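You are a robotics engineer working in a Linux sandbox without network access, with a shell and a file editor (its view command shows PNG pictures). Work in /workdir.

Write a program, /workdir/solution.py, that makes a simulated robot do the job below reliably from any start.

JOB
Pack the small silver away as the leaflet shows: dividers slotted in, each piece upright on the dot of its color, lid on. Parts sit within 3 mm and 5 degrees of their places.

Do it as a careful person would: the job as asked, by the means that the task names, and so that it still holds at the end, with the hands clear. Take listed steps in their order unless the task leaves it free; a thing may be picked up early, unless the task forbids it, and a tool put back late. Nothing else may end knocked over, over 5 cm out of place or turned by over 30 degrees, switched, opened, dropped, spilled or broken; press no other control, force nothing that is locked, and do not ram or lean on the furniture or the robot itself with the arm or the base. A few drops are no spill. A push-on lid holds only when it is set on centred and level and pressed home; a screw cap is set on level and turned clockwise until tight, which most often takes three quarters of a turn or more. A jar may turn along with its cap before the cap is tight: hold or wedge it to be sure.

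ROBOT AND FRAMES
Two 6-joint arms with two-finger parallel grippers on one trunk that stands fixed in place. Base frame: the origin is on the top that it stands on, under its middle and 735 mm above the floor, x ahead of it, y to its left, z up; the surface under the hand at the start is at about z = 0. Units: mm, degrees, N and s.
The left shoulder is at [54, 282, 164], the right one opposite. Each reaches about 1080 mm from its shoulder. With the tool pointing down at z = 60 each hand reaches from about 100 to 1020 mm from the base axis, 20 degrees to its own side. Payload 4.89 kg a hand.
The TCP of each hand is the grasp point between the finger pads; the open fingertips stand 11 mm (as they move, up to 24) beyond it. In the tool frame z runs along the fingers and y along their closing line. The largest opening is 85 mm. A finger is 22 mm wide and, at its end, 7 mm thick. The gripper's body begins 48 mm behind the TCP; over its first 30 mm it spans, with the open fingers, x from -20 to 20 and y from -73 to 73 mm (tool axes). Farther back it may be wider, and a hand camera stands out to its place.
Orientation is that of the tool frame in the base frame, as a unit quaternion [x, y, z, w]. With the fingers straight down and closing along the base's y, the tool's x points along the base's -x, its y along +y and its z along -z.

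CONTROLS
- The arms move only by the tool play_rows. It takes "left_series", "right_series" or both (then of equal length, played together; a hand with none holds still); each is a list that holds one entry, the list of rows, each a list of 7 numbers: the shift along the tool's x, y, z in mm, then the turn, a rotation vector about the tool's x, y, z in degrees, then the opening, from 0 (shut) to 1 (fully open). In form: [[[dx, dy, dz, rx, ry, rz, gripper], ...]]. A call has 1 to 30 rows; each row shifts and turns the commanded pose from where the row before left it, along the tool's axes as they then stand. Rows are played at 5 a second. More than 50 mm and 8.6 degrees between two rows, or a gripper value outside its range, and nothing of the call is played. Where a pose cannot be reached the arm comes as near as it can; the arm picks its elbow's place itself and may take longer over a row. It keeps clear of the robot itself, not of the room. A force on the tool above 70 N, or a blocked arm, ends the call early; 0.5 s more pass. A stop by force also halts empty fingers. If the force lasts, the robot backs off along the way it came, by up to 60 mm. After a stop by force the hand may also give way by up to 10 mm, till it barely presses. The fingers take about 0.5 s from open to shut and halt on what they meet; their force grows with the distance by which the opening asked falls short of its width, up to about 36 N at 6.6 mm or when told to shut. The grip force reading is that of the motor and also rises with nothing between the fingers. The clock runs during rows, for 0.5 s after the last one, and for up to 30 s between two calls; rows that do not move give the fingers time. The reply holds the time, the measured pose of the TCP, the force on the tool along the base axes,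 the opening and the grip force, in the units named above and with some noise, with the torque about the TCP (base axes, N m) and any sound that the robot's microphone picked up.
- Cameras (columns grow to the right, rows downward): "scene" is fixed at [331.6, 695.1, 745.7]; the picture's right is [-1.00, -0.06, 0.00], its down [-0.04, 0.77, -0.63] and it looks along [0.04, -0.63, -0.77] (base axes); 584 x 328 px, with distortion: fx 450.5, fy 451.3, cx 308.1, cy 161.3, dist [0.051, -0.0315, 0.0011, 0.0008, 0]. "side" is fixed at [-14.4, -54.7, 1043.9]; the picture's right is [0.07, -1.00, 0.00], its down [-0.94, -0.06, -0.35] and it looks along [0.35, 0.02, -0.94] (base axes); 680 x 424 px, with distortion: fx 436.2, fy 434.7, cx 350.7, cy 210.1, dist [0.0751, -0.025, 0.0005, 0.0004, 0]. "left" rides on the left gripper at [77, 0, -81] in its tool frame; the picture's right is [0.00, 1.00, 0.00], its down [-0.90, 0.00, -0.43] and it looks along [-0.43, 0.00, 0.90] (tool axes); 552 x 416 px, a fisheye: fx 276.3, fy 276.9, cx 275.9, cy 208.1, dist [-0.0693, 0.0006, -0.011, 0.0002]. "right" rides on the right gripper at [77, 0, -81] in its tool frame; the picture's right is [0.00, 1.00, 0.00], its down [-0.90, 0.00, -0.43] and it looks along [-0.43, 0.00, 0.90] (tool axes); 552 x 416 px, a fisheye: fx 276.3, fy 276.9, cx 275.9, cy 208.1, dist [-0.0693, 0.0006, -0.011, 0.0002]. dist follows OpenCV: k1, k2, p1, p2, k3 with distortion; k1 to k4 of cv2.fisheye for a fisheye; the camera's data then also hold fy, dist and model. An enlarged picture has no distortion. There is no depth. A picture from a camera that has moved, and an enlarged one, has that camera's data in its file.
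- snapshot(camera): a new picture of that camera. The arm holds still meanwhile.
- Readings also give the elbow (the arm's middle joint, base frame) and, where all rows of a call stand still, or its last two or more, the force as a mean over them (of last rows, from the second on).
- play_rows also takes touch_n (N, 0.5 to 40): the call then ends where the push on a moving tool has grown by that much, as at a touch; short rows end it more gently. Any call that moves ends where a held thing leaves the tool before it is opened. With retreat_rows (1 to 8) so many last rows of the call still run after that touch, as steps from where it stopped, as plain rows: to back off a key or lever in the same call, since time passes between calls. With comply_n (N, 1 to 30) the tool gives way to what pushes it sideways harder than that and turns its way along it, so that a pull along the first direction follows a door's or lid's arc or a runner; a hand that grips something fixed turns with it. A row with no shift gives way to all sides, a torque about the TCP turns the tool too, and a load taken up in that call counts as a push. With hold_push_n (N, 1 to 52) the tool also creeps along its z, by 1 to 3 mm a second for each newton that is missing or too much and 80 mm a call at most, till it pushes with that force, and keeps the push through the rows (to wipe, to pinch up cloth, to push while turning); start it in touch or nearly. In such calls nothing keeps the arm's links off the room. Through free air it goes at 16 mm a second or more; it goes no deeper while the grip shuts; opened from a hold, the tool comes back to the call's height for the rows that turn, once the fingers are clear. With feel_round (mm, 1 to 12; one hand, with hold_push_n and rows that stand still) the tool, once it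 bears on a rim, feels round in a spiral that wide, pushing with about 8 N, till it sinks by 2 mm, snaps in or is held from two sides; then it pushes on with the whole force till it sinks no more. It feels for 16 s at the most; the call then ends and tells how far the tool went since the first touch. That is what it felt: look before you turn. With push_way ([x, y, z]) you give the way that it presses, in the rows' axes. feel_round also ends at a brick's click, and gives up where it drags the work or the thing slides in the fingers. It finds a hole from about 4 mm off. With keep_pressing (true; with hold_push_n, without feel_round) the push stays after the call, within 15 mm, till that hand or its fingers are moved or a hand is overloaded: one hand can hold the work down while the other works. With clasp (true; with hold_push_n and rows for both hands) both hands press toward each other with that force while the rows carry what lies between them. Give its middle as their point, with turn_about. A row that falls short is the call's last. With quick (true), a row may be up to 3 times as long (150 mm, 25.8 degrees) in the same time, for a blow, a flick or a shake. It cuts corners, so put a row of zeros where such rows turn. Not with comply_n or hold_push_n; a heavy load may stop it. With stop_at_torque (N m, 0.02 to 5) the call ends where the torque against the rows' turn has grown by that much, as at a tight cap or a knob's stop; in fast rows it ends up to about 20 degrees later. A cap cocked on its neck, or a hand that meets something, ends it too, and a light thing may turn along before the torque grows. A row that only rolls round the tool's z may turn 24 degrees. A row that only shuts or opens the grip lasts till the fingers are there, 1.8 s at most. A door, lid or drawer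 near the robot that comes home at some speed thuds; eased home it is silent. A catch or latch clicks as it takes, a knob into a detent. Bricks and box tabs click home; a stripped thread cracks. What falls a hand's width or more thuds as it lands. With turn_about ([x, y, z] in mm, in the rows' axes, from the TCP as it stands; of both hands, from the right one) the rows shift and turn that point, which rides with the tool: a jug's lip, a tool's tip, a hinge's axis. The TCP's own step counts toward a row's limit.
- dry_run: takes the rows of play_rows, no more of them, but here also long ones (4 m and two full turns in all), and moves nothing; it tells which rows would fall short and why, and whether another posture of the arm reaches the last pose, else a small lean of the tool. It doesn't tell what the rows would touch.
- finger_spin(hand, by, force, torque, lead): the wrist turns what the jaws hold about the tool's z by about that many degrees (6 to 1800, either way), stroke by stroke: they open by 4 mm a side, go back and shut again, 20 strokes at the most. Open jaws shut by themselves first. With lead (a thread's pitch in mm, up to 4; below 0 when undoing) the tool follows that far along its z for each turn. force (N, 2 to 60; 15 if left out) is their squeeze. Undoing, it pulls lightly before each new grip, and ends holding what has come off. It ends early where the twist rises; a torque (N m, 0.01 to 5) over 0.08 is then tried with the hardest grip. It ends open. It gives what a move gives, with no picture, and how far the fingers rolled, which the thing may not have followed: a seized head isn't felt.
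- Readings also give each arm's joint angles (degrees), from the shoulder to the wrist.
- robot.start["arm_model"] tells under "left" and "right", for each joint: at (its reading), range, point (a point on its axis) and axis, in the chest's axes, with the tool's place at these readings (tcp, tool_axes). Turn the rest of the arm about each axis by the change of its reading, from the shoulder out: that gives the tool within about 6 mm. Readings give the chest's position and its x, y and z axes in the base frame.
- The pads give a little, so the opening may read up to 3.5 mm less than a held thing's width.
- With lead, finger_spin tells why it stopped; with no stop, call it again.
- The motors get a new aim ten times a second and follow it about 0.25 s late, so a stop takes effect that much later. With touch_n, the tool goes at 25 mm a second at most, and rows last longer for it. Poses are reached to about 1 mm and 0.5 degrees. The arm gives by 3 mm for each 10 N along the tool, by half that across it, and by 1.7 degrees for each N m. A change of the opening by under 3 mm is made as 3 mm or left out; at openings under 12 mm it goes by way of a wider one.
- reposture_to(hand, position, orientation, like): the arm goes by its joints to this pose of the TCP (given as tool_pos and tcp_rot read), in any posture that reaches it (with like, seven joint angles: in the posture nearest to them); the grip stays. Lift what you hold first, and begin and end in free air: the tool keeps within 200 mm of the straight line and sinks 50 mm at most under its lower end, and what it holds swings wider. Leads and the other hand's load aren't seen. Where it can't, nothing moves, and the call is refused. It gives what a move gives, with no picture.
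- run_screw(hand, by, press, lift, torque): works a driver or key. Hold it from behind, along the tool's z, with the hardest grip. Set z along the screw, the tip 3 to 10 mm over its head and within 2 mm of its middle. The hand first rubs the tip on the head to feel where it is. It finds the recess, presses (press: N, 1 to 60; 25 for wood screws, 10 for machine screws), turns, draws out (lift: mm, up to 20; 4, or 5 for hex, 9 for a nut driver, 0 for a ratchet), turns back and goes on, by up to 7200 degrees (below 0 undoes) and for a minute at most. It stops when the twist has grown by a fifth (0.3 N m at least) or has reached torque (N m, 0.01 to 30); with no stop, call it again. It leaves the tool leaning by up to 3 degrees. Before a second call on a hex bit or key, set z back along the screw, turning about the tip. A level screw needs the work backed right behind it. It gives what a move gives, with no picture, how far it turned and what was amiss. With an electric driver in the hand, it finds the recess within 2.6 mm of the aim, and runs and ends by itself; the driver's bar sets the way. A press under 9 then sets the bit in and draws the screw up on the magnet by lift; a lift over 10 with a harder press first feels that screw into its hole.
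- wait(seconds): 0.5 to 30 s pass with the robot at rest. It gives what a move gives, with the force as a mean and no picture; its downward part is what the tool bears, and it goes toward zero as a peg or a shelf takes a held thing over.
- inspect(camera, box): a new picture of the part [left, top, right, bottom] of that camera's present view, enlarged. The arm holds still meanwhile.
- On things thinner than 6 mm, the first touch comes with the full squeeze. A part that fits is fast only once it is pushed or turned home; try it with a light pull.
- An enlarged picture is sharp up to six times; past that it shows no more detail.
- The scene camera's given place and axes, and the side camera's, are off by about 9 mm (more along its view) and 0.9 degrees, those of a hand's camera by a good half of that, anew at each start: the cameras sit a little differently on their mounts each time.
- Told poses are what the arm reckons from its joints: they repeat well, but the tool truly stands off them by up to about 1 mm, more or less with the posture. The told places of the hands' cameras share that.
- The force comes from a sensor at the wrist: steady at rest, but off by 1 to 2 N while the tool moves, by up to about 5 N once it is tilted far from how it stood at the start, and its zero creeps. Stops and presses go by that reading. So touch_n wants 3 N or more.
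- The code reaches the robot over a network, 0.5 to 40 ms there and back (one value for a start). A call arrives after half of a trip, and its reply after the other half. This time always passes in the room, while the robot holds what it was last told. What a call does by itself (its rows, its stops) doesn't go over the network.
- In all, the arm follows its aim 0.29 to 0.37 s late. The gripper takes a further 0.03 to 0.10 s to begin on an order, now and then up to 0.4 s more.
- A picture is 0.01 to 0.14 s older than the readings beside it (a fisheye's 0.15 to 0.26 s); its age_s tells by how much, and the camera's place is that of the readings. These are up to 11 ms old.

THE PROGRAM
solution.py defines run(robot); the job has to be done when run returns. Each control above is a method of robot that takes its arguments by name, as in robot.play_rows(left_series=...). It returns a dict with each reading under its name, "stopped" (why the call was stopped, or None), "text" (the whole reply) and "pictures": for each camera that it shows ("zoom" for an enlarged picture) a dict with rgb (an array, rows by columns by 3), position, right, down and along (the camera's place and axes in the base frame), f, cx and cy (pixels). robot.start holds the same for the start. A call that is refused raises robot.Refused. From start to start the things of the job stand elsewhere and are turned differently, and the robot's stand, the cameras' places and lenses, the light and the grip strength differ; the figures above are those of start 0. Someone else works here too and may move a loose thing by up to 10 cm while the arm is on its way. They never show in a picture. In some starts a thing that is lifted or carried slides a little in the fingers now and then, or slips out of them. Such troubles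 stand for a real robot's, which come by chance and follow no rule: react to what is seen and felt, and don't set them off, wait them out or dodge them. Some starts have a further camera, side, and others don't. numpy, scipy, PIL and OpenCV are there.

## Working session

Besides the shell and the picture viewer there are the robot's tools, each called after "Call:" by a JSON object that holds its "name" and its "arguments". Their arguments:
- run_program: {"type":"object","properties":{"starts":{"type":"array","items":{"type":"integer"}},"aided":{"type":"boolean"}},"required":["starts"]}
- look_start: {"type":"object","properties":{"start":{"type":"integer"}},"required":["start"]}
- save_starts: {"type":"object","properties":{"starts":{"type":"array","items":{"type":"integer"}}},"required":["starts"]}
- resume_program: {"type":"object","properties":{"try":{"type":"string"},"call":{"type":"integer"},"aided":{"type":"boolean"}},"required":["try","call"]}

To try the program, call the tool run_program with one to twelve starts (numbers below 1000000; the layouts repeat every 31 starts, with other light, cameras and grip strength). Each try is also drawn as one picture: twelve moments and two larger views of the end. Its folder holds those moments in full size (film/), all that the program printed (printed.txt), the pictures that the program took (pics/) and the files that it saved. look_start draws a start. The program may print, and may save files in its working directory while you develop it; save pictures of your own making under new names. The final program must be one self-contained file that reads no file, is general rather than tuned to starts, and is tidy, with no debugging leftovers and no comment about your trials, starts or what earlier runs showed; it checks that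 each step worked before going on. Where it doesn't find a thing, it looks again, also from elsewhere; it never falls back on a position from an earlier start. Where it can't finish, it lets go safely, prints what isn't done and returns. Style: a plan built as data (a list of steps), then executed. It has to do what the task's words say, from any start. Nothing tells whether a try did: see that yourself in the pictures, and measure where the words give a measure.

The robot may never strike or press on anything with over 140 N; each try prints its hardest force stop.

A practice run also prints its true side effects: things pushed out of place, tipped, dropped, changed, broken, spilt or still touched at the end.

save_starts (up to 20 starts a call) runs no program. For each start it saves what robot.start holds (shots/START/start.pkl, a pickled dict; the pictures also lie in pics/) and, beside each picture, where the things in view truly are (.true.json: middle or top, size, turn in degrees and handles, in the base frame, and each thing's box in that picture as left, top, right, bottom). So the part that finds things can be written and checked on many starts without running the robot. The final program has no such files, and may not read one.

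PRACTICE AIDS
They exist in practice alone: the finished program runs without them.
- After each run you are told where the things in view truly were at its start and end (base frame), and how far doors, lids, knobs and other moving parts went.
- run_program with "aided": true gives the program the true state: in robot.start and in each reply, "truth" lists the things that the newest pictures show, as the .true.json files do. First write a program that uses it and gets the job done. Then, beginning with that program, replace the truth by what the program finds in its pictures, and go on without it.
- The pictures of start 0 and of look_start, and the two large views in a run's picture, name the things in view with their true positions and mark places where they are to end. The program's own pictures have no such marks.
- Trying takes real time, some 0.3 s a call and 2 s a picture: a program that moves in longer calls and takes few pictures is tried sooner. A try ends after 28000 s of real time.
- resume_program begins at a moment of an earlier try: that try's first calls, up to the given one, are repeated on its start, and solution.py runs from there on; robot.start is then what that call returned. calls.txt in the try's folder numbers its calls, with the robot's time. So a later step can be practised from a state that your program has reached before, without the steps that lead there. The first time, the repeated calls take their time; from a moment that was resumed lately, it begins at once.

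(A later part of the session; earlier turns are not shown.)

```bash
cd /workdir && cat src/70_hands.py
```

```text
# ---------------------------------------------------------------- moving things

FINGER_PLAY = 13.0
LEAST_GAP = 1.5
ENTRY_HEIGHT = 34.0
BELIEVED_SLIDES = 3
PROBES = np.array([(0, 0, 0), (0.8, 0, 0), (-0.8, 0, 0), (0, 0.7, 0), (0, -0.7, 0)])
PASSING_HEIGHT, PASSING_BACK, PASSING_OPENING = 175.0, pose_of((0, 0, -110)), 36.0


@dataclass
class Way:
    """How a hand gets to a thing in this pose and away again: shifts of the tool, from the grasp up to free air."""
    hand: str
    pose: np.ndarray
    shifts: list
    cost: float


@dataclass
class Move:
    grasp: Grasp
    fetch: Way
    goals: list
    cost: float


@dataclass
class Passing:
    """The first hand's grasp on a divider and its way there, the divider's pose as it is passed, the second grasp."""
    pinch: Grasp
    fetch: Way
    pose: np.ndarray
    grasp: Grasp
    cost: float


def way_points(shifts, stride=7.0):
    return np.concatenate([np.linspace(a, b, 2 + int(np.linalg.norm(b - a) / stride))[1:]
                           for a, b in zip(shifts, shifts[1:])])


def crowding(gap, comfort):
    """A cost that grows as a gap shrinks below what is comfortable."""
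    return np.where(gap < LEAST_GAP, np.inf, 10 * np.maximum(1 - gap / comfort, 0) ** 2)


class Handler(Cell):
    """Picks things up and sets them down."""

    def __init__(self, robot):
        super().__init__(robot)
        self.held, self.grasp, self.origin, self.free_force = None, None, None, 0.0
        self.exit, self.ruled_out, self.vouched_for, self.slides = [], [], [], 0

    # ------------------------------------------------------------ planning

    def pose_costs(self, hand, tools, balls, load, solids):
        """How awkward it is for the arm to take up each of these tool poses."""
        joints = solve_joints(hand, tools, POSTURE)
        fine = ~np.isnan(joints).any(1) & (np.abs(joints[:, 4] - 90) < 68) & (np.abs(joints[:, 5]) < 166)
        costs = np.full(len(tools), np.inf)
        if fine.any():
            joints, centres = joints[fine], balls_at(tools[fine], balls)
            near = [solid for solid in solids if solid.distance(tools[0, :3, 3]) < 330]
            links = gap_to(self.high_solids()[1:], *rod_balls(arm_rods(hand, joints)[4:], 5))
            costs[fine] = (crowding(gap_to(near, centres, balls[:, 3]), 11) + crowding(links - 8, 25) / 3
                           + crowding(gap_to([TABLE_TOP, self.mat], centres, balls[:, 3]), 5) / 2
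                           + crowding(own_gap(hand, joints, PARKED, load), 25) / 3)
        return costs

    def ways_out(self, thing, pose, tool, balls):
        """Shifts that take the hand above the clutter: straight up or, for a piece, first a little aside."""
        lowest = (apply(tool, balls[:, :3])[:, 2] - balls[:, 3]).min()
        bottom = pose[2, 3] - thing.model.lowest(pose[:3, :3]) - 0.2 * thing.model.radius * (thing.kind not in PIECES)
        rise = max(CLUTTER_TOP + 8 - min(lowest, bottom), 45)
        ahead = np.cross(tool[:3, 1], UP)
        asides = [-32 * tool[:3, 2], 35 * ahead, -35 * ahead] if thing.kind in PIECES else []
        detours = [[0 * UP, 4 * UP, 4 * UP + aside, aside * (1, 1, 0) + rise * UP] for aside in asides]
        return [[0 * UP, rise * UP], *detours]

    def best_way(self, hand, thing, poses, grasp, limit=np.inf):
        """The best way for this grasp on a thing in one of the poses, or None if none costs less than the limit."""
        model, solids = thing.model, self.solids(thing)
        poses = np.reshape([pose @ model.symmetries for pose in poses], (-1, 4, 4))
        tools = poses @ grasp.tool
        fine = (np.abs(tools[:, 2, 1]) < 0.4) & (tools[:, 2, 2] < -0.2)
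        for other_hand, tool in self.ruled_out:
            fine &= (other_hand != hand) | (np.abs(tools - tool)[:, :3] / (0.2, 0.2, 0.2, 15) > 1).any((1, 2))
        poses, tools = poses[fine], tools[fine]
        balls, load = hand_balls(grasp.width + FINGER_PLAY), placed(inverse(grasp.tool), model.balls)
        start = self.arms[hand].joints if hand == self.hand else READY
        effort = (np.degrees(np.arccos(np.clip(-tools[:, 2, 2], -1, 1))) / 28) ** 2 + 12 * tools[:, 2, 1] ** 2
        effort += grasp.risk + np.nan_to_num(np.abs(solve_joints(hand, tools, POSTURE) - start)[:, 5]) / 250
        at_grasp, best = effort + self.pose_costs(hand, tools, balls, load, solids), None
        for k in np.argsort(at_grasp)[:10]:
            for shifts in self.ways_out(thing, poses[k], tools[k], balls):
                if at_grasp[k] + 0.4 * (len(shifts) - 2) >= limit:
                    break
                path = np.array([shifted(tools[k], shift) for shift in way_points(shifts)])
                cost = max(at_grasp[k], effort[k] + self.pose_costs(hand, path, balls, load, solids).max())
                cost += 0.4 * (len(shifts) - 2)
                if thing.kind in PIECES and cost < limit:
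                    brush = gap_to(model.solids(poses[k]), balls_at(path, balls), balls[:, 3]).min()
                    scrape = gap_to(solids + [self.mat] * (len(shifts) > 2), balls_at(path[1:], load), load[:, 3]).min()
                    cost += crowding(brush, 4.5) + crowding(max(scrape + 3, LEAST_GAP), 8)
                if cost < limit:
                    best, limit = Way(hand, poses[k], shifts, cost), cost
        return best

    def plan_move(self, thing, goals, limit):
        """The cheapest move below the limit that takes a thing to one of the goal poses, or None."""
        best = None
        for hand in self.hands():
            change = 1.0 * (hand != self.hand)
            for grasp in thing.model.grasps:
                fetch = self.best_way(hand, thing, [thing.pose], grasp, limit - change)
                bring = fetch and self.best_way(hand, thing, goals, grasp, limit - change - fetch.cost)
                if bring:
                    limit = change + fetch.cost + bring.cost
                    best = Move(grasp, fetch, goals, limit)
        return best

    def spare_places(self, thing, turns):
        """Poses for a piece, turned in these ways, on the roomiest free spots of the mat."""
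        spots = TABLE.places(MAT_Z + 12)[::8, ::8].reshape(-1, 3)
        racks = [solid for holder in self.holders for solid in holder.solids()]
        room = np.min([gap_to(self.solids(thing), spots[:, None], 0), gap_to(racks, spots[:, None], 33),
                       self.beside_box(spots), 1.5 * self.within_mat(spots)], 0)
        chosen = []
        for k in np.argsort(-room):
            if room[k] > 36 and len(chosen) < 3 and all(np.linalg.norm(spots[k] - spot) > 70 for spot in chosen):
                chosen.append(spots[k])
        return [pose_of((*spot[:2], MAT_Z + thing.model.lowest(turn)), turn) for spot in chosen for turn in turns]

    def free_holders(self, thing):
        """The poses in which a divider could stand in a holder."""
        solids = [solid for other in self.things if other is not thing for solid in other.solids()]
        return [holder.pose for holder in self.holders if holder.kind == thing.kind
                and gap_to(solids, balls_at(holder.pose[None], thing.model.balls), 0)[0] > 5]

    def clear_places(self, thing):
        """Poses near where it lay in which a pinched divider has most room to fall flat on the mat."""
        (x, y, _), axes = self.origin[:3, 3], self.origin[:3, :3]
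        poses = np.array([pose_of((x, y, MAT_Z + 4 + thing.model.lowest(axes)) + step * heading(way), rot_z(yaw) @ axes)
                          for step in (15, 30, 50, 80) for way in range(0, 360, 30) for yaw in (-15, 0, 15)])
        room = gap_to(self.solids(thing), balls_at(poses, thing.model.balls), 0)
        room = np.minimum(room, self.within_mat(poses[:, :3, 3]) - 20)
        return [poses[k] for k in np.argsort(-room)[:4] if room[k] > 2]

    def resting_places(self, thing):
        """Lists of poses in which the held thing may be left for now, the best first."""
        hanging = [turn @ DOWN @ self.grasp.tool[:3, :3].T for turn in attitudes((0, 45))]
        as_held = [shifted(pose, 10 * UP) for pose in self.spare_places(thing, hanging)]
        back = [[shifted(self.origin, rise * UP)] for rise in (0, 5, 12, 25)]
        if thing.kind in PIECES:
            return [self.spare_places(thing, [LEVEL]), self.spare_places(thing, attitudes((90, 45))), as_held, *back]
        if thing.kind in DIVIDERS:
            return [self.free_holders(thing), self.clear_places(thing), *back, as_held]
        return back

    def plan_shove(self, thing):
        """How shut fingertips push a leaning divider off its support: the hand and three tool poses, or None."""
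        model, solids, best = thing.model, self.solids(thing), (40, None)
        rising = model.height * thing.pose[:3, 2] * np.sign(thing.pose[2, 2])
        push = unit(np.cross(UP, thing.pose[:3, 0]))
        push *= -np.sign(push @ rising)
        stroke = 12 - (rising @ push if rising[2] > 0.6 * model.height else 0)
        for hand, place, yaw in itertools.product(HANDS, model.pinch_places, range(0, 360, 90)):
            x, y, z = apply(thing.pose, (place, 0, 0)) + rising / 2 - (11 if yaw % 180 else 7) * push
            touch = pose_of((x, y, max(z - 7, MAT_Z + 3) + fingertip(0)), rot_z(yaw_of(thing.pose) + yaw) @ DOWN)
            start, end = shifted(touch, -5 * push), shifted(touch, stroke * push)
            top = shifted(start, (CLUTTER_TOP + 35 - start[2, 3]) * UP)
            path = np.array(line(top, start, 7) + line(start, end, 4))
            cost = self.pose_costs(hand, path, hand_balls(0), NO_LOAD, solids).max()
            cost += abs(place) / 8 + (hand != self.hand)
            if cost < best[0]:
                best = (cost, (hand, top, start, end))
        return best[1]

    def pinches(self, thing):
        """The grasps across a fallen divider that a hand can get to, each with its way, the easiest first."""
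        found = [(pinch, self.best_way(hand, thing, [thing.pose], pinch, 45))
                 for hand in HANDS for pinch in thing.model.edge_grasps(thing.pose)]
        return sorted(((pinch, way) for pinch, way in found if way), key=lambda entry: entry[1].cost)

    def meeting_cost(self, giver, giving, taking):
        """How awkward it is for the two hands to meet at these tool poses."""
        joints, fine = zip(*[self.reachable(hand, np.array([tool, tool @ PASSING_BACK]))
                             for hand, tool in ((giver, giving), (other_than(giver), taking))])
        a, b = (placed(tool, hand_balls(PASSING_OPENING)) for tool in (giving, taking))
        gap = (cdist(a[:, :3], b[:, :3]) - a[:, 3:] - b[:, 3]).min()
        return np.abs(joints)[..., 5].sum() / 150 + crowding(gap - 8, 25) if np.all(fine) else np.inf

    def plan_passing(self, thing, pinches):
        """The best way to pass a pinched divider to the other hand, which can stand it in a holder, or None.

        The hands meet over the holders if they can, where a slip does least harm."""
        model, holders, pairs, best = thing.model, self.free_holders(thing), [], None
        for taker, place, yaw in itertools.product(HANDS, model.pinch_places[::2], (0, 180)):
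            grasp = model.face_grasp(place, yaw, 5)
            bring = self.best_way(taker, thing, holders, grasp, 45)
            pairs += [(fetch.cost + bring.cost + abs(abs(pinch.contact[0] - place) - 90) / 12, pinch, fetch, grasp)
                      for pinch, fetch in pinches
                      if bring and fetch.hand != taker and abs(pinch.contact[0] - place) > 55]
        x, y, _ = np.mean([holder.centre for holder in self.holders], 0)
        for share, ahead in itertools.product((1, 0.8, 0.5, 0), (20, 80)):
            for cost, pinch, fetch, grasp in sorted(pairs, key=lambda pair: pair[0])[:80]:
                lean = rot_x(-MIRROR[fetch.hand][1] * thing.tilt / 2)
                held_out = pose_of((x + ahead, share * y, PASSING_HEIGHT), lean)
                pose = min(held_out @ model.symmetries, key=lambda pose: (pose @ pinch.tool)[2, 2])
                cost += self.meeting_cost(fetch.hand, pose @ pinch.tool, pose @ grasp.tool)
                if cost < (best.cost if best else np.inf):
                    best = Passing(pinch, fetch, pose, grasp, cost)
            if best:
                break
        return best

    def next_move(self, thing, goal):
        """A move to the goal or, where that is awkward, to a place from which the piece can be taken better."""
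        best = self.plan_move(thing, [goal], 45)
        if thing.kind in PIECES and (best is None or best.cost > 8):
            best = self.plan_move(thing, self.spare_places(thing, [LEVEL]), best.cost - 7 if best else 45) or best
        if thing.kind in PIECES and (best is None or best.cost > 25):
            lying = [pose for pose in self.spare_places(thing, attitudes((90, 45))) if self.easy_from(thing, pose)]
            best = self.plan_move(thing, lying, best.cost - 14 if best else 45) or best
        return best

    def easy_from(self, thing, pose):
        """Whether a piece that lay like this could be stood up without trouble."""
        grasps = [grasp for grasp in thing.model.grasps if 0.6 < -grasp.tool[2, 2] < 0.8]
        return any(self.best_way(hand, thing, [pose], grasp, 8) for hand in self.hands() for grasp in grasps)

    # ------------------------------------------------------------ looking out

    def confirm(self, thing):
        """Looks for a resting thing from where the hand is, and refits its place if it is small enough to see whole."""
        views, solids = [self.arm.close_up(thing.corners(8))], self.solids(thing)
        pose, share = fit_model(thing.model, views, thing.pose, (3, 3, 0, 0, 0, 2), (4, 2, 1.2, 0.8), solids, LEVEL)
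        if thing.model.radius > 100:
            return share > 0.2 and apart(pose, thing.pose)[0] < 4.5
        thing.pose = pose if share > 0.35 else thing.pose
        return share > 0.35

    def check_neighbours(self, target):
        """Makes sure that the pieces round the target still are where they were."""
        view = self.arm.snapshot()
        for thing in list(self.things):
            near = thing.kind in PIECES and np.linalg.norm(thing.centre - target.centre) < 190
            if near and thing.home is None and thing not in self.vouched_for and not self.shows(view, thing):
                self.vouched_for.append(thing)
                if not self.examine(thing):
                    self.lose(thing)
                return False
        return True

    def shows(self, view, thing):
        """False if the view has a clear sight of a piece's place and the piece is not to be seen there."""
        points = ball_points(thing.centre, 20)
        if (view.sees(points) & clear_sight(view.eye, points, self.solids(thing))).mean() < 0.7:
            return True
        level = thing.centre[2] - thing.model.lowest(thing.pose[:3, :3])
        return search_pose(thing.model, [view], thing.centre, [level], [thing.pose[:3, :3]], 6)[0] > 0.1

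    def check_hold(self):
        """Looks how the held thing sits in the fingers; False if that can't be told, or if a divider has slid.

        A divider that seems to slide time after time is left to the sense of touch."""
        arm, thing = self.arm, self.held
        arm.settle()
        thing.pose = arm.pose @ inverse(self.grasp.tool)
        if thing.kind in DIVIDERS:
            mark = self.grasp.contact[0] + thing.model.to_mark
            around = ball_points(apply(thing.pose, (mark - 6, 0, thing.model.height / 2)), 30)
            slid = self.slides < BELIEVED_SLIDES and thing.model.has_slid(arm.close_up(around), thing.pose, mark)
            self.slides += slid
            return not slid
        view, pads = arm.close_up(thing.corners(14)), pose_of(apply(thing.pose, self.grasp.contact), arm.pose[:3, :3])
        pose, share = fit_held(thing.model, view, thing.pose, pads)
        if share > 0.35:
            thing.pose = pose
            self.grasp = replace(self.grasp, tool=inverse(pose) @ arm.pose, contact=apply(inverse(pose), pads[:3, 3]))
        return share > 0.35

    # ------------------------------------------------------------ the moves

    def enter(self, route):
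        """Follows tool poses down from free air. Gives False if the hand or its load touches something."""
        poses = [pose for a, b in zip([self.arm.aim, *route], route) for pose in line(a, b, 5)]
        if not self.arm.can_follow(poses):
            self.ruled_out.append((self.hand, route[-1]))
            raise Trouble(f"the {self.hand} arm can't get down there")
        self.exit = route[::-1]
        if self.arm.play(poses, touch_n=5):
            return False
        self.arm.go_exactly(route[-1])
        self.free_force = self.arm.read("wrist_force")[2]
        return True

    def pull_free(self):
        """Lifts a divider or the lid off the box; if the box comes along, sets it down again and lets go."""
        arm, thing, start = self.arm, self.held, self.arm.aim
        arm.slide(shifted(start, (ENTRY_HEIGHT - 2) * UP), stride=4)
        arm.settle()
        if self.free_force - arm.read("wrist_force")[2] > (5 if thing.kind == "lid" else 1.3):
            arm.slide(start, stride=1.5, touch_n=8)
            self.let_go()
            raise Trouble(f"the {thing.kind} sticks to the box")

    def leave(self):
        """Takes the hand back up the way it came."""
        arm, thing = self.arm, self.held
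        if self.exit and thing is not None and thing.kind not in PIECES and self.beside_box(thing.centre) < 0:
            self.pull_free()
        while len(self.exit) > 1 and self.exit[0][2, 3] < arm.aim[2, 3] + 1:
            self.exit.pop(0)
        route = [pose_of(pose[:3, 3], arm.aim[:3, :3]) for pose in self.exit]
        if route:
            arm.play([pose for a, b in zip([arm.aim, *route], route) for pose in line(a, b, 7)])
        self.exit = []

    def approach(self, way, grasp, **options):
        """Goes to the top of a way down."""
        try:
            self.travel(shifted(way.pose @ grasp.tool, way.shifts[-1]), **options)
        except NoWay:
            self.ruled_out.append((way.hand, way.pose @ grasp.tool))
            raise

    def pick(self, thing, grasp, way):
        arm, self.vouched_for = self.arms[way.hand], [thing]
        while True:
            thing.pose = way.pose
            self.use(way.hand).set_jaw(grasp.width + FINGER_PLAY)
            self.approach(way, grasp)
            if self.check_neighbours(thing):
                break
            way = self.best_way(way.hand, thing, [thing.pose], grasp, way.cost + 5)
            if way is None:
                raise Trouble(f"the things round the {thing.kind} have moved")
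        if not self.confirm(thing):
            raise Trouble(f"the {thing.kind} is no longer there")
        if not self.enter([shifted(thing.pose @ grasp.tool, shift) for shift in way.shifts[::-1]]):
            raise Trouble(f"something is in the way to the {thing.kind}")
        if not self.confirm(thing) or apart(thing.pose @ grasp.tool, arm.pose)[0] > 3:
            raise Trouble(f"the {thing.kind} is not between the fingers")
        if thing.is_fallen_divider and arm.slide(shifted(arm.aim, -9 * UP), stride=0.8, touch_n=4):
            arm.go_exactly(shifted(arm.aim, (fingertip(grasp.width) - fingertip(arm.opening)) * UP))
        tool = inverse(thing.pose) @ arm.pose
        if not grasp.width - 5 < arm.grip(0) < grasp.width + 2.5:
            arm.grip(grasp.width + FINGER_PLAY)
            raise Trouble(f"the fingers missed the {thing.kind}")
        squared = grasp.tool[:3, :3] @ rot_y(turn_of(grasp.tool[:3, :3].T @ tool[:3, :3])[1])
        centred = tool[:3, 3] - (tool[:3, 3] - grasp.tool[:3, 3]) @ squared[:, 1] * squared[:, 1]
        self.held, self.grasp, self.origin = thing, replace(grasp, tool=pose_of(centred, squared)), thing.pose
        thing.home, thing.snags = None, 0
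        self.leave()

    def bring(self, goals):
        """Carries the held thing to above one of the goal poses; gives the way down."""
        way = self.best_way(self.hand, self.held, goals, self.grasp)
        if way is None:
            raise Trouble(f"no way to set the {self.held.kind} down")
        load = placed(inverse(self.grasp.tool), self.held.model.balls)
        self.approach(way, self.grasp, load=load, without=self.held, stride=30)
        return way

    def short_of(self, goal):
        """How far the held thing is above its goal."""
        return self.arm.pose[2, 3] - (goal @ self.grasp.tool)[2, 3]

    def come_down(self, goal, way, height):
        """Takes the held thing down to this height above its goal. Gives False if it touches something before."""
        tool = goal @ self.grasp.tool
        shifts = [shift for shift in way.shifts[:0:-1] if shift[2] > height] + [height * UP]
        return self.enter([shifted(tool, shift) for shift in shifts])

    def lower(self, way):
        """Lowers the held thing till it rests on something."""
        height, stride = (4, 1) if self.held.kind in PIECES else (ENTRY_HEIGHT, 1.5)
        if self.come_down(way.pose, way, height):
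            self.arm.slide(shifted(way.pose @ self.grasp.tool, -12 * UP), stride=stride, touch_n=5)

    def press_home(self, goal, force, leeway):
        """Presses the held thing down, and feels about if it stays more than the leeway above its goal."""
        arm, tool = self.arm, goal @ self.grasp.tool
        for width in (0, 1.2, 2.6):
            if width:
                start = pose_of((*tool[:2, 3], arm.aim[2, 3]), tool[:3, :3])
                spiral = [width * np.sin(np.radians(turn / 4)) * heading(turn) for turn in np.linspace(0, 720, 28)]
                arm.play([shifted(start, offset) for offset in spiral], hold_push_n=7)
            arm.play([arm.aim] * 8, hold_push_n=force)
            if self.short_of(goal) < leeway:
                return

    def slot_in(self, way):
        """Lowers a divider into its slots, trying a little to each side where it catches."""
        arm = self.arm
        box, share = self.fit_box([arm.close_up(apply(self.box, RIM_EDGES.points))], self.box, 1, (1.8, 1.2))
        if share < 0.35:
            raise Trouble("the box is not where it was")
        goal = box @ inverse(self.box) @ way.pose
        if not (self.come_down(goal, way, ENTRY_HEIGHT) and self.check_hold()):
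            raise Trouble(f"the {self.held.kind} has slid in the fingers")
        for probe in PROBES:
            tool = goal @ pose_of(probe) @ self.grasp.tool
            arm.go_exactly(shifted(tool, ENTRY_HEIGHT * UP))
            arm.slide(shifted(tool, -6 * UP), stride=1.4, touch_n=4)
            if self.short_of(goal) < 11:
                return

    def let_go(self):
        self.held.pose = self.arm.pose @ inverse(self.grasp.tool)
        self.arm.grip(self.grasp.width + FINGER_PLAY)
        self.held = None
        self.leave()

    def put(self, goals):
        """Sets the held thing down in one of the goal poses."""
        thing = self.held
        for _ in range(3):
            way, before = self.bring(goals), self.grasp
            if not self.check_hold():
                raise Trouble(f"the {thing.kind} has slid in the fingers")
            if (np.array(apart(before.tool, self.grasp.tool)) < (4, 5)).all():
                break
        if thing.kind in DIVIDERS:
            self.slot_in(way)
        else:
            self.lower(way)
        if thing.kind == "lid":
            self.press_home(way.pose, 28, 11)
        if self.short_of(way.pose) > 12:
            raise Trouble(f"the {thing.kind} does not go down")
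        self.let_go()
        thing.pose = way.pose

    def put_back(self):
        """Gets rid of the held thing: a divider in a holder, a piece on a free spot, else where it came from."""
        thing = self.held
        if thing.kind not in DIVIDERS:
            self.check_hold()
        choices = (goals for limit, goals in itertools.product((30, np.inf), self.resting_places(thing))
                   if self.best_way(self.hand, thing, goals, self.grasp, limit))
        way = self.bring(next(choices, []))
        self.lower(way)
        in_holder = thing.kind in DIVIDERS and way.pose[2, 2] > 0.99
        if in_holder:
            self.press_home(way.pose, 14, 2)
        self.let_go()
        thing.pose = way.pose if in_holder else thing.pose

    def pass_over(self, pose, grasp):
        """Holds a divider out in this pose and lets the other hand take it."""
        giver, taker, thing = self.arm, self.arm.other, self.held
        load = placed(inverse(self.grasp.tool), thing.model.balls)
        self.travel(pose @ self.grasp.tool, load=load, without=thing, stride=25)
        giver.go_exactly(pose @ self.grasp.tool)
        thing.pose = pose
        taker.set_jaw(PASSING_OPENING)
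        self.swing(taker, solve_joints(taker.hand, pose @ grasp.tool @ PASSING_BACK, POSTURE)[0])
        taker.settle()
        try:
            arrived = not taker.slide(pose @ grasp.tool, stride=4, touch_n=5)
            if not (arrived and 1 < taker.grip(0) < 12):
                raise Trouble(f"the {taker.hand} hand missed the {thing.kind}")
            self.hand, self.grasp = taker.hand, grasp
        finally:
            empty = self.arm.other
            empty.grip(FULL_OPENING / 2)
            empty.slide(empty.aim @ PASSING_BACK, stride=8)
        self.use(taker.hand)

    def shove(self, thing, hand, top, start, end):
        """Pushes a leaning divider till it falls flat."""
        arm = self.use(hand)
        arm.set_jaw(0)
        self.travel(top)
        if not self.enter([top, start]):
            raise Trouble(f"something is in the way to the {thing.kind}")
        arm.slide(end, stride=1.5, touch_n=6)
        stroke = arm.aim[:3, 3] - start[:3, 3]
        x, y, _ = thing.centre + stroke - 3 * unit(stroke)
        thing.pose = pose_of((x, y, MAT_Z + thing.model.size[1] / 2), rot_z(yaw_of(thing.pose)) @ rot_x(90))
        self.leave()

    def stand_up(self, thing):
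        """Takes a fallen divider a step nearer to standing in a holder.

        One that leans would swivel in a pinch, so it is pushed flat. One that lies flat is pinched and passed to the
        other hand, which stands it up; where the hands can't meet like that, it is first laid on a free spot."""
        shove = self.plan_shove(thing) if 15 < abs(thing.tilt - 90) < 72 else None
        if shove:
            self.shove(thing, *shove)
            return
        pinches = self.pinches(thing)
        if not pinches:
            thing.snags += 1
            raise Trouble(f"no way to take the fallen {thing.kind}")
        passing = self.plan_passing(thing, pinches)
        if passing is None:
            self.pick(thing, *pinches[0])
        else:
            self.pick(thing, passing.pinch, passing.fetch)
            self.pass_over(passing.pose, passing.grasp)
        self.put_back()

    def feel_ends(self, thing):
        """Presses a divider that stands in the box down at both ends, with shut fingers; gives how high each is."""
        model = thing.model
        way = min(filter(None, (self.best_way(hand, thing, [thing.pose], model.grasps[0]) for hand in self.hands())),
                  key=lambda way: way.cost + 9 * (way.hand != self.hand), default=None)
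        if way is None:
            raise Trouble(f"no way to the {thing.kind}")
        arm, axes, heights = self.use(way.hand), way.pose[:3, :3].T @ thing.pose[:3, :3] @ DOWN, []
        arm.set_jaw(0)
        for place in model.press_places:
            tool = thing.pose @ pose_of((place, 3, model.height / 2 + fingertip(0)), axes)
            self.travel(shifted(tool, 46 * UP))
            self.exit = [arm.aim]
            if arm.slide(shifted(tool, -9 * UP), stride=2, touch_n=5):
                arm.play([arm.aim] * 6, hold_push_n=14)
            heights.append(arm.pose[2, 3] - tool[2, 3])
            self.leave()
        return heights

    def make_room(self, thing, goal):
        """Sets a loose piece aside that is close to this thing or to its goal; gives False if there is none to move."""
        def gap(pose):
            return gap_to(thing.solids() + thing.model.solids(goal), pose[None, None, :3, 3], 0)[0]

        loose = [other for other in self.things if other is not thing and other.kind in PIECES and other.home is None]
        for other in sorted((other for other in loose if gap(other.pose) < 90), key=lambda other: gap(other.pose)):
            if not self.examine(other):
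                self.lose(other)
            for turns in ([LEVEL], attitudes((90, 45))):
                move = self.plan_move(other, [pose for pose in self.spare_places(other, turns) if gap(pose) > 100], 22)
                if move:
                    self.pick(other, move.grasp, move.fetch)
                    self.put(move.goals)
                    return True
        return False

    def recover(self):
        """After a mishap: brings the hand up and empties it."""
        thing, arm = self.held, self.arm
        if thing is not None:
            thing.pose = arm.pose @ inverse(self.grasp.tool)
            if arm.dropped or arm.opening < max(self.grasp.width - 9, 1):
                self.held = None
                self.things.remove(thing)
                self.last_seen = thing.centre
        arm.dropped = arm.other.dropped = False
        self.leave()
        if self.held is not None:
            self.use(self.hand)
            self.put_back()
```

```bash
cd /workdir && cat src/80_job.py; cat src/55_models.py
```

```text
# ---------------------------------------------------------------- the job

ALLOWED_SHIFT, ALLOWED_TURN = 2.0, 3.5
ATTEMPTS, MOVES_AN_ATTEMPT = 14, 9


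def places_for(*kinds):
    return [(kind, number) for kind in kinds for number in range(COUNTS[kind])]


class Packer(Handler):
    """Carries out the steps of the plan."""

    def __init__(self, robot):
        super().__init__(robot)
        self.upset = False

    def home_of(self, kind, number):
        """A place in the box's frame."""
        if kind in PIECES:
            dots = [dot for dot, taker in zip(DOTS, self.dot_kinds) if taker == kind]
            return pose_of(dots[number] + MODELS[kind].height / 2 * UP)
        return SEATS[kind][number]

    def off_place(self, thing, goal):
        """A thing's shift from its goal, and the turn as far as that matters."""
        turns = [apart(goal @ symmetry, thing.pose)[1] for symmetry in Slab.symmetries]
        return (inverse(goal) @ thing.pose)[:3, 3], thing.tilt if thing.kind in PIECES else min(turns)

    def looks_in_place(self, thing, goal):
        shift, turn = self.off_place(thing, goal)
        return np.linalg.norm(shift) < ALLOWED_SHIFT and turn < ALLOWED_TURN

    def feels_in_place(self, thing, goal):
        """Whether a divider is in its slots and, once pressed, stands on the box's floor at both ends."""
        shift, turn = self.off_place(thing, goal)
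        if np.linalg.norm(shift[:2]) > 4 or turn > 15:
            return False
        thing.pose = goal
        heights = self.feel_ends(thing)
        if min(heights) < -5:
            self.lose(thing)
        if max(heights) > 2.5:
            slope = np.diff(heights)[0] / np.diff(thing.model.press_places)[0]
            thing.pose = nudged(goal, (0, 0, np.mean(heights), 0, -np.degrees(np.arctan(slope)), 0))
        return max(heights) <= 2.5

    def is_in_place(self, thing, goal):
        """Checks where a thing is: a divider in the box by touch, anything else by sight."""
        if thing.kind in DIVIDERS and self.feels_in_place(thing, goal):
            return True
        if not self.examine(thing):
            self.lose(thing)
        return thing.kind not in DIVIDERS and self.looks_in_place(thing, goal)

    def choose(self, kind, home):
        """The thing to put in this place: the one that is there already, else the nearest; awkward ones come last."""
        def trouble(thing):
            lying = thing.tilt > 8 and thing.centre[2] < 40
            return apart(thing.pose, self.box @ home)[0] + 300 * lying + 500 * thing.snags * (thing.home is None)

        free = [thing for thing in self.things if thing.home is None or np.allclose(thing.home, home)]
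        return min((thing for thing in free if thing.kind == kind), key=trouble)

    def catch_up(self):
        """After a mishap, looks for the box and the lid, and for whatever has gone missing."""
        if self.upset:
            self.things = [thing for thing in self.things if thing.kind != "lid" or self.examine(thing)]
            self.find_box()
            self.upset = False
        self.find_missing()

    def pack(self, kind, number):
        """Gets a thing of this kind into its place and sees that it is there."""
        self.catch_up()
        home = self.home_of(kind, number)
        thing, goal = self.choose(kind, home), self.box @ home
        for _ in range(MOVES_AN_ATTEMPT):
            if self.is_in_place(thing, goal):
                thing.home, self.slides = home, 0
                return
            if thing.is_fallen_divider:
                self.stand_up(thing)
                continue
            move = self.next_move(thing, goal)
            if (move is None or move.cost > 22) and self.make_room(thing, goal):
                continue
            if move is None:
                thing.snags += 1
                raise Trouble(f"no way to take the {kind}")
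            self.pick(thing, move.grasp, move.fetch)
            self.put(move.goals)
        raise Trouble(f"the {kind} does not stay in its place")

    def check_pieces(self):
        """Looks at the pieces in the box once more and puts right those that are not on their dots."""
        self.find_box()
        wrong = []
        for side in (-1, 1):
            corners = apply(self.box, rectangle_edges(62, 78, 25).points + (0, 72 * side, 0))
            views = self.look(corners, 250, (14, 26), 3)
            for kind, number in places_for(*PIECES):
                home = self.home_of(kind, number)
                thing, in_view = self.choose(kind, home), side * (home[1, 3] + 1) > 0
                if in_view and not (self.measure(thing, views) and self.looks_in_place(thing, self.box @ home)):
                    wrong.append((kind, number))
        for kind, number in wrong:
            self.pack(kind, number)

    def close_box(self):
        self.catch_up()
        if self.beside_box(self.choose("lid", SEATS["lid"][0]).centre) > 50:
            self.check_pieces()
        self.pack("lid", 0)

    def clear_hands(self):
        for hand in self.hands():
            self.arms[hand].set_jaw(FULL_OPENING)
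            if np.abs(self.arms[hand].joints - PARKED).max() > 3:
                self.swing(self.arms[hand], READY)

    def carry_out(self, step):
        """Tries a step till it works; gives False if it does not."""
        for _ in range(ATTEMPTS):
            try:
                if self.hand:
                    self.recover()
                step.action(self, *step.details)
                return True
            except (Trouble, self.robot.Refused, ValueError, cv2.error) as trouble:
                print(f"{step.name}: {trouble}")
                self.upset = True
        return False


@dataclass
class Step:
    name: str
    action: callable
    details: tuple = ()


def make_plan():
    """The steps in the leaflet's order."""
    return [Step("find the box and the things", Packer.get_to_know),
            *[Step(f"pack {kind} {number + 1} of {COUNTS[kind]}", Packer.pack, (kind, number))
              for kind, number in places_for(*DIVIDERS, *PIECES)],
            Step("check the pieces and put the lid on", Packer.close_box),
            Step("take the hands away", Packer.clear_hands)]


def run(robot):
    packer, plan = Packer(robot), make_plan()
    for k, step in enumerate(plan):
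        if not packer.carry_out(step):
            packer.carry_out(plan[-1])
            print("Not done: " + "; ".join(left.name for left in plan[k:-1] or plan[k:]))
            return
    print("The box is packed and its lid is on.")
# ---------------------------------------------------------------- the things
# A thing's frame lies at its middle, with z up when it stands as it should.

GOLD, RED, MAROON, BLUE, GREEN = np.array([(0.2, 0.4, -1), (0.7, -1, 0), (0.6, -2, 1.4), (-0.5, -0.5, 1), (-1, 0.9, 0)])
PLAIN = np.zeros(3)


def tinge(rgb, tint):
    return (rgb @ tint / (rgb.mean(-1) + 15)).astype(np.float32)


def paint(rgb, tint):
    """From 0 to 1, how surely these colours have the tint."""
    return np.clip((tinge(rgb, tint) - 0.08) / 0.2, 0, 1)


def thinned(edges, eye):
    """Leaves out the points that this eye sees close beside earlier ones."""
    rays = unit(eye - edges.points)
    crowded = cdist(rays, rays) * np.linalg.norm(eye - edges.points, axis=1) < 1.9
    keep = np.zeros(len(rays), bool)
    for k, near in enumerate(crowded):
        keep[k] = not (near & keep).any()
    return edges.only(keep)


@dataclass
class Grasp:
    """The tool's pose and the point between the pads in the thing's frame, and the thing's width there."""
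    tool: np.ndarray
    contact: np.ndarray
    width: float
    risk: float

    @staticmethod
    def at(contact, depth, width, turn=LEVEL, risk=0.0):
        """A grasp that is turned like this from straight down, with the fingertips `depth` beyond the contact."""
        axes = turn @ DOWN
        return Grasp(pose_of(contact + (depth - fingertip(width)) * axes[:, 2], axes), contact, width, risk)


class Turned:
    """A round piece: a profile of (radius, height), a painted band, and rings where its look changes.

    A ring is (radius, height, outward and upward part of the way in which the tint falls, tint)."""
    TIP_HEIGHT = 35
    symmetries = np.array([pose_of(axes=rot_z(yaw)) for yaw in range(0, 360, 15)])

    def __init__(self, profile, tint, band, rings, grip_height):
        profile = np.array(profile, float)
        self.tint, self.radius, self.height = tint, *profile.max(0)
        self.profile, self.band = profile - (0, self.height / 2), np.subtract(band, self.height / 2)
        self.rings = Edges.join([self.ring(*ring) for ring in rings])
        self.rests = (0, min(range(80, 100), key=lambda tilt: self.lowest(rot_y(tilt))), 180)
        stretches = [np.linspace(a, b, 2 + int(np.linalg.norm(b - a) / 2.5))
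                     for a, b in zip(self.profile, self.profile[1:])]
        section = np.concatenate([np.c_[s, np.tile(unit(s[-1] - s[0])[::-1] * (1, -1), (len(s), 1))]
                                  for s in stretches])
        radius, z, outward, upward = (column[:, None, None] for column in section.T)
        around = np.array([heading(angle) for angle in range(0, 361, 8)])
        self.skin = np.concatenate([radius * around + z * UP, outward * around + upward * UP], 2)
        half = (self.height / 2 - 4) * UP
        self.balls = np.concatenate([beads(out - half, out + half, 5, 3) for out in (self.radius - 4) * around[::5]])
        self.grasps = []
        for slant in sorted(range(-150, 151, 15), key=abs):
            z = grip_height - self.height / 2 - (9 if abs(slant) > 125 else 0)
            depth = grip_height - self.TIP_HEIGHT if abs(slant) < 20 else 8 if abs(slant) < 125 else 6
            self.grasps.append(Grasp.at(z * UP, depth, 2 * self.radius_at(z), rot_y(slant), 1.0 * (abs(slant) > 125)))
        self.grasps += [Grasp.at(0 * UP, 8, self.height, rot_x(side), 1.5) for side in (-90, 90)]

    def ring(self, radius, z, outward, upward, tint):
        edges = circle_edges((0, 0, z - self.height / 2), radius, tint, 45)
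        return Edges.of(edges.points, edges.along, unit(outward * edges.out + upward * UP), tint)

    def radius_at(self, z):
        return np.interp(z, self.profile[1:-1, 1], self.profile[1:-1, 0], left=0, right=0)

    def solids(self, pose):
        return [Drum(nudged(pose, (0, 0, -self.height / 2, 0, 0, 0)), self.radius, self.height)]

    def edges(self, eye):
        """The edges that show from this eye, which is given in the thing's frame."""
        facing = ((eye - self.skin[..., :3]) * self.skin[..., 3:]).sum(2)
        found = []
        for skin, level in ((self.skin, facing), (self.skin.swapaxes(0, 1), facing.T)):
            crossed = level[1:] * level[:-1] < 0
            share = (level[:-1][crossed] / (level[:-1] - level[1:])[crossed])[:, None]
            found.append(skin[:-1][crossed] * (1 - share) + skin[1:][crossed] * share)
        points, normals = np.split(np.concatenate(found), 2, 1)
        painted = (points[:, 2:] >= self.band[0]) & (points[:, 2:] <= self.band[1])
        outline = Edges.of(points, unit(np.cross(normals, eye - points)), unit(normals), painted * self.tint)
        edges = Edges.join([self.rings, outline])
        sight = edges.points[:, None] + np.arange(1.0, 62, 1.5)[:, None] * unit(eye - edges.points)[:, None]
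        clear = np.hypot(sight[..., 0], sight[..., 1]) > self.radius_at(sight[..., 2]) - 0.25
        return thinned(edges.only(clear.all(1)), eye)

    def lowest(self, axes):
        """How far the thing reaches below its middle when it is turned like this."""
        return np.max(self.profile[:, 0] * np.hypot(axes[2, 0], axes[2, 1]) - self.profile[:, 1] * axes[2, 2])


class Slab:
    """A flat-sided thing with its length along x."""
    symmetries = np.array([np.eye(4), pose_of(axes=rot_z(180))])

    def __init__(self, size, tint, crease, grasps, notches=()):
        self.size, self.height, self.tint, self.grasps = np.array(size, float), size[2], tint, grasps
        self.radius, self.crease = np.linalg.norm(self.size) / 2, crease
        self.sides, balls, axes = [], [], np.eye(3)
        for (i, j), a, b in itertools.product(((2, 1), (2, 0), (0, 1)), (1, -1), (1, -1)):
            first, second, along = a * axes[i], b * axes[j], axes[3 - i - j]
            middle, length = (first + second) * self.size / 2, self.size @ along
            half = along * max(length / 2 - 2, 0.5)
            edges = line_edges(middle - half, middle + half, first + second, tint, max(2.5, length / 40))
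            plain = [all(abs(x - notch) > 6 for notch in notches) for x in edges.points[:, 0]]
            self.sides.append((first, second, edges.only(np.array(plain))))
            balls.append(beads(middle - half, middle + half, 2, 10))
        self.balls = np.concatenate(balls)

    def solids(self, pose):
        return [Block(pose, self.size)]

    def edges(self, eye):
        creases, outline = [], []
        for first, second, edges in self.sides:
            sight = eye - edges.points.mean(0)
            shown = [sight @ face > 0.17 * abs(sight @ (first + second - face)) for face in (first, second)]
            if shown[0] != shown[1]:
                outline.append(edges)
            elif shown[0] and first[2] > 0 and sight @ first > 0.8 * abs(sight @ second):
                creases.append(Edges.of(edges.points, edges.along, second - first, self.crease))
        return thinned(Edges.join(creases + outline), eye)

    def lowest(self, axes):
        return np.abs(axes[2]) @ self.size / 2


class Lid(Slab):
    KNOB_RADIUS, KNOB_HEIGHT = 12.0, 24.0
    symmetries = np.eye(4)[None]

    def __init__(self, size):
        self.knob = (size[2] / 2 + self.KNOB_HEIGHT) * UP
        grasps = [Grasp.at(self.knob - 5 * UP, 13, 2 * self.KNOB_RADIUS, rot_z(yaw)) for yaw in (90, -90)]
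        super().__init__(size, MAROON, PLAIN, grasps)

    def solids(self, pose):
        return super().solids(pose) + [Drum(pose @ pose_of(self.height / 2 * UP), self.KNOB_RADIUS, self.KNOB_HEIGHT)]


class Divider(Slab):
    """A thin strip with notches half-way into its upper (side 1) or lower edge (side -1).

    The other places along it: where it may be gripped, where its holder's blocks are, and how far from the grip the
    mark is, which is the first end or notch that the hand's camera sees through the slit between the fingers."""
    STANDING_TILT, SLIT_REACH = 22, 7.3

    def __init__(self, length, notches, side, grip_places, block_place, to_mark):
        grasps = [replace(self.face_grasp(place), risk=4.0 * rank) for rank, place in enumerate(grip_places)]
        super().__init__((length, 3, 30), BRIGHT, BRIGHT, grasps, notches)
        self.notches = np.array([(x + dx, 0, side * z) for x in notches for dx in (-0.6, 0.6) for z in (6, 9, 12)])
        self.block_place, self.to_mark = block_place, to_mark
        self.pinch_places = np.linspace(12 - length / 2, length / 2 - 12, 1 + 2 * (length // 18))
        self.press_places = (25 - length / 2, length / 2 - 25)

    @staticmethod
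    def face_grasp(place, yaw=0, depth=9):
        return Grasp.at(np.array([place, 0, 5]), depth, 3, rot_z(yaw))

    def edge_grasps(self, pose):
        """Grasps from straight above across a lying divider, with the fingertips just over its lower edge."""
        lean = abs(pose[2, 2])
        depth, width = lean * self.height / 2 - 1.5, self.size[1:] @ (lean, np.sqrt(1 - lean ** 2))
        return [Grasp.at(np.array([x, 0, 0]), depth, width, pose[:3, :3].T @ rot_z(yaw_of(pose) + yaw), (x / 45) ** 2)
                for x in self.pinch_places for yaw in (0, 180)]

    def blocks(self, pose):
        """The holder of a divider that stands in this pose."""
        return [Block(pose @ pose_of((side * self.block_place, 0, -9)), (16, 16, 12)) for side in (-1, 1)]

    def right_way_up(self, views, pose):
        """A lying divider's pose, or the same turned about, whichever has the notches where the views show them."""
        def gaps(pose):
            notches, beside = apply(pose, self.notches), apply(pose, self.notches + (9, 0, 0))
            return sum(np.abs(view.colours(notches) - view.colours(beside)).sum() for view in views)

        return max(pose, pose @ pose_of(axes=rot_y(180)), key=gaps)

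    def has_slid(self, view, pose, mark):
        """Whether a held divider's mark is seen to be out of its place along the top edge."""
        if abs(apply(inverse(pose), view.eye)[1]) > self.SLIT_REACH:
            return False
        step = 0.25
        x, y = np.meshgrid(np.arange(-22, 10, step), np.arange(-2.75, 2.8, step))
        top = apply(pose, np.dstack([mark + x, y, 0 * x + self.height / 2]))
        strip = np.log(sample(view.rgb, view.pixels(top)) + 15)
        flanks = np.linalg.norm(np.gradient(strip[:, :40].mean(1), axis=0), axis=1)
        width = int(self.size[1] / step)
        middle = width // 2 + (flanks[:-width] * flanks[width:]).argmax()
        edge = strip[middle - 2:middle + 3].mean(0)
        slope = ndimage.gaussian_filter1d(edge, 1 / step, axis=0, order=1, mode="nearest")
        change = np.linalg.norm(slope, axis=1) / step
        change *= change == ndimage.maximum_filter1d(change, 9)
        return change[x[0] < -3.5].max() > 0.055 or change[np.abs(x[0]) <= 3.5].max() < 0.02


MODELS = {
    "long divider": Divider(288, (-87, -29, 29, 87), 1, (0, -58), 115, 83),
    "short divider": Divider(114, (0,), -1, (-18,), 40, 75),
    "cup": Turned([(0, 0), (18, 0), (18, 2.2), (8, 6), (3.6, 10), (5.2, 15.5), (3.4, 20.5), (5, 22.5), (11, 26),
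                   (14.8, 30), (17, 35), (18.3, 42), (19, 50), (19, 56), (0, 56)], GOLD, (99, 99),
                  [(18, 56, 1, 0, GOLD), (19, 56, 1, 1, PLAIN), (18, 2.2, 1, 1, PLAIN)], 50),
    "pepper pot": Turned([(0, 0), (19, 0), (19, 3), (16.3, 6), (15, 41.5), (16, 42), (16, 45.5), (13.6, 51), (9, 54.4),
                          (4, 55.8), (0, 56)], RED, (6.5, 41),
                         [(16.3, 6, 0.3, -1, RED), (16, 42, -0.3, 1, RED), (19, 3, 1, 1, PLAIN)], 43),
    "salt cellar": Turned([(0, 0), (18, 0), (18, 2.5), (9, 8), (11, 12), (19, 17), (20, 19), (20, 26), (19.5, 26.2),
                           (19.5, 47), (0, 47)], BLUE, (26.1, 47.5),
                          [(17, 47, 1, 0, PLAIN), (20, 26, 0.3, -1, BLUE), (18, 2.5, 1, 1, PLAIN)], 40),
    "lid": Lid((306, 132, 64)),
}
PIECES, DIVIDERS = ("cup", "pepper pot", "salt cellar"), ("long divider", "short divider")
SEATS = {"long divider": [pose_of((0, 0, 15), rot_z(-90))], "lid": [pose_of((0, 0, 31), rot_z(-90))],
         "short divider": [pose_of((0, y, 15)) for y in (-87, -29, 29, 87)]}


def clear_sight(eye, points, solids):
    """Which points no solid hides from the eye; only the first stretch of each sight line is tested."""
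    sight = points[:, None] + np.arange(3.0, 150, 2.5)[:, None] * unit(eye - points)[:, None]
    return gap_to(solids, sight, 0) > 0


def fit_model(model, views, pose, slack, reaches, solids=(), axes=None, tinted=True):
    near = [solid for solid in solids if solid.distance(pose[:3, 3]) < model.radius + 70]

    def edges_for(view, now):
        edges = model.edges(apply(inverse(now), view.eye))
        edges.tint = edges.tint * tinted
        return edges.only(clear_sight(view.eye, apply(now, edges.points), near))

    return fit_pose(views, pose, edges_for, slack, reaches, axes)


def fit_slab(model, views, pose, solids):
    """Fits a divider or the lid near this pose; if that is poor, also as if it leant or rested on something."""
    along, lying = pose[:3, 0], pose[2, 2] < 0.7
    turns = [(20 if lying else 11) * along, 450 / model.radius * np.cross(UP, along)]
    slack, best = (5, 4, 4, 8, 3, 1) if lying else (5, 5, 2, 1, 1, 3), (pose, 0)
    for rise, turn in itertools.product((0, 6, 12), [0 * UP, *turns, *np.negative(turns)]):
        guess = pose_of(pose[:3, 3] + rise * UP, spin(turn) @ pose[:3, :3])
        fit = fit_model(model, views, guess, slack, (6, 3, 1.5, 1), solids)
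        if fit[1] > best[1] + 0.05 and fit[0][2, 3] - model.lowest(fit[0][:3, :3]) > -3:
            best = fit
        if best[1] > (0.85 if lying else 0.68):
            break
    for guess in [nudged(best[0], (shift, 0, 0, 0, 0, 0)) for shift in (-10, 10, -20, 20)]:
        fit = fit_model(model, views, guess, (5, 0, 0, 0, 0, 0), (6, 3, 1.5, 1), solids)
        if fit[1] > best[1] + 0.07:
            best = fit
    for roll, leeway in ((0, 2), (90, 7.5), (-90, 7.5)):
        axes = rot_z(yaw_of(best[0])) @ rot_x(roll)
        on_mat = pose_of((*best[0][:2, 3], MAT_Z + model.lowest(axes)), axes)
        if (np.array(apart(on_mat, best[0])) < (3, leeway)).all():
            return fit_model(model, views, on_mat, (3, 3, 0, 0, 0, 1), (1.5, 1), solids, LEVEL)[0], best[1]
    return best


def painted_right(model, views, pose, solids):
    """False if the views show a piece's painted band and it has not its colour."""
    points, normals = np.split(model.skin.reshape(-1, 6), 2, 1)
    band = (points[:, 2] > model.band[0] + 1) & (points[:, 2] < model.band[1] - 1)
    points, normals, found = apply(pose, points[band]), normals[band] @ pose[:3, :3].T, []
    for view in views if band.any() else ():
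        facing = (unit(view.eye - points) * normals).sum(1) > 0.25
        shown = facing & view.sees(points) & clear_sight(view.eye, points, solids)
        found += list(paint(view.colours(points), model.tint)[shown])
    return len(found) < 20 or np.mean(found) > 0.08


def brought_to_rest(model, views, pose, levels, solids):
    """A piece's pose, made exact if it stands or lies on one of these levels."""
    pose = levelled(pose)
    for tilt, level in itertools.product(model.rests, levels):
        axes = rot_z(yaw_of(pose @ pose_of(axes=rot_z(90))) - 90) @ rot_y(tilt)
        resting = pose_of((*pose[:2, 3], level + model.lowest(axes)), axes)
        if (np.array(apart(resting, pose)) < 4).all():
            slack = (4, 4, 0, 0, 0, 4 * (0 < tilt < 180))
            return fit_model(model, views, resting, slack, (1.5, 1, 0.8), solids, LEVEL)[0]
    return pose


def fit_held(model, view, pose, pads):
    """Fits a held thing that may have turned or sunk between the pads; `pads` is the tool's frame at the contact."""
    def misgiving(fit):
        distance, angle = apart(fit[0], pose)
        return distance / 200 + angle / 150 - fit[1]

    line_of_sight = tipping(unit(view.eye - pose[:3, 3]))
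    near, steady = fit_model(model, [view], pose, (1, 1, 0, 0, 0, 0), (1.2, 0.8), axes=line_of_sight)
    steady *= apart(near, pose)[0] < 1.3
    if steady > 0.85:
        return pose, steady
    guesses = [shifted(pads @ pose_of(axes=rot_y(turn)) @ inverse(pads) @ pose, -sink * UP)
               for turn in (0, -7, 7, -15, 15, -24, 24) for sink in (0, 3, 6, 10)]
    slid, share = min([fit_model(model, [view], guess, (2, 0.3, 2, 0.5, 3, 0.5), (2, 1.2, 0.8), axes=pads[:3, :3])
                       for guess in guesses], key=misgiving)
    return (slid, share) if share > steady + 0.2 else (pose, steady)
```

```bash
cd /workdir && sed -n 930,1000p runs/030_start201/calls.txt | cut -c1-200; cat runs/030_start201/printed.txt | head -30; ls runs/030_start201 runs/030_start201/film; cat lidmove.py dev_common.py; cat mk.sh
```

```text
930 1339.8 s play_rows
931 1340.9 s wait
932 1340.9 s inspect
933 1343.6 s play_rows
934 1344.6 s wait
935 1344.6 s inspect
936 1347.5 s play_rows
937 1348.5 s wait
938 1348.5 s inspect
939 1350.2 s play_rows
940 1351.2 s wait
941 1351.2 s inspect
942 1352.8 s play_rows
943 1353.8 s wait
944 1353.8 s inspect
945 1361.7 s play_rows
946 1363.2 s play_rows
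947 1364.2 s wait
948 1372.1 s play_rows
949 1373.5 s play_rows
950 1374.5 s wait
951 1374.5 s snapshot
952 1376.6 s play_rows
953 1377.6 s wait
954 1377.6 s snapshot
955 1379.3 s play_rows
956 1380.3 s wait
957 1380.3 s snapshot
958 1382.5 s play_rows
959 1383.5 s wait
960 1383.5 s inspect
961 1385.2 s play_rows
962 1386.2 s wait
963 1386.2 s inspect
964 1389.4 s play_rows
965 1390.4 s wait
966 1390.4 s inspect
967 1392.3 s play_rows
968 1393.3 s wait
969 1393.3 s inspect
970 1397.3 s play_rows
971 1398.3 s wait
972 1398.3 s inspect
973 1400.8 s play_rows
974 1401.8 s wait
975 1401.8 s inspect
976 1410.0 s play_rows
977 1414.4 s play_rows
978 1415.4 s wait
979 1422.1 s play_rows
980 1423.6 s play_rows
981 1424.6 s wait
982 1424.6 s inspect
983 1426.3 s play_rows
984 1427.3 s wait
985 1427.3 s inspect
986 1428.8 s play_rows
987 1429.8 s wait
988 1429.8 s inspect
989 1433.2 s play_rows
990 1434.2 s wait
991 1434.2 s snapshot
992 1436.2 s play_rows
993 1437.2 s wait
994 1437.2 s snapshot
995 1439.8 s play_rows
996 1440.8 s wait
997 1440.8 s snapshot
998 1442.3 s play_rows
999 1443.3 s wait
1000 1443.3 s inspect
pack salt cellar 2 of 2: the left arm was stopped in row 8 (left hand): the held thing left the tool; the commanded pose is now the measured one
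pack salt cellar 2 of 2: a salt cellar is not where it was
pack salt cellar 2 of 2: not found: salt cellar
pack salt cellar 2 of 2: not found: salt cellar
pack salt cellar 2 of 2: not found: salt cellar
pack salt cellar 2 of 2: not found: salt cellar
pack salt cellar 2 of 2: not found: salt cellar
pack salt cellar 2 of 2: not found: salt cellar
pack salt cellar 2 of 2: not found: salt cellar
pack salt cellar 2 of 2: not found: salt cellar
pack salt cellar 2 of 2: not found: salt cellar
pack salt cellar 2 of 2: not found: salt cellar
pack salt cellar 2 of 2: not found: salt cellar
pack salt cellar 2 of 2: not found: salt cellar
Not done: pack salt cellar 2 of 2; check the pieces and put the lid on
runs/030_start201:
calls.txt
film
film.png
pics
printed.txt
solution.py

runs/030_start201/film:
00_0s.png
01_84s.png
02_203s.png
03_407s.png
04_784s.png
05_1078s.png
06_1334s.png
07_1829s.png
08_2495s.png
09_3067s.png
10_3585s.png
11_3983s.png


# ======== injected lid move (development only)
def _move_lid(self):
    lid=[t for t in self.things if t.kind=='lid'][0]; self.examine(lid); p0=lid.pose
    m=self.plan_move(lid,[shifted(p0,(-24,28,0))],45)
    self.pick(lid,m.grasp,m.fetch); self.lower(self.bring(m.goals)); self.let_go(); lid.pose=p0
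_mp=make_plan
def make_plan(): p=_mp(); return p[:1]+[Step('move lid',_move_lid)]+p[1:3]+p[-1:]
import pickle, time
np.set_printoptions(precision=2,suppress=True,linewidth=170)
def pack(v):
    return dict(hand=v.hand,tool=v.tool,corr=v.correction,lens=(v.lens.focal,v.lens.centre,v.lens.fisheye),jpg=cv2.imencode('.jpg',np.clip(v.rgb,0,255).astype(np.uint8),[cv2.IMWRITE_JPEG_QUALITY,97,cv2.IMWRITE_JPEG_SAMPLING_FACTOR,cv2.IMWRITE_JPEG_SAMPLING_FACTOR_444])[1],fr=cv2.imencode('.png',(v.open_view*255).astype(np.uint8))[1])
def unpack(d,corr=None):
    if corr is None: corr=d.get('corr',np.zeros(6))
    v=View.__new__(View); v.hand=d['hand']; v.tool=d['tool']; v.lens=Lens(*d['lens'])
    v.rgb=(d['rgb'] if 'rgb' in d else cv2.imdecode(d['jpg'],1)).astype(np.float32); v.open_view=(d['free'] if 'free' in d else cv2.imdecode(d['fr'],0)).astype(np.float32)/255; v.correct(corr); return v
NAME={'cordial cup':'cup','pepper pot':'pepper pot','salt cellar':'salt cellar','storage box lid':'lid','long divider':'long divider','short divider':'short divider'}
#!/bin/bash
cat src/*.py dev_common.py dev.py "$@" > solution.py
```

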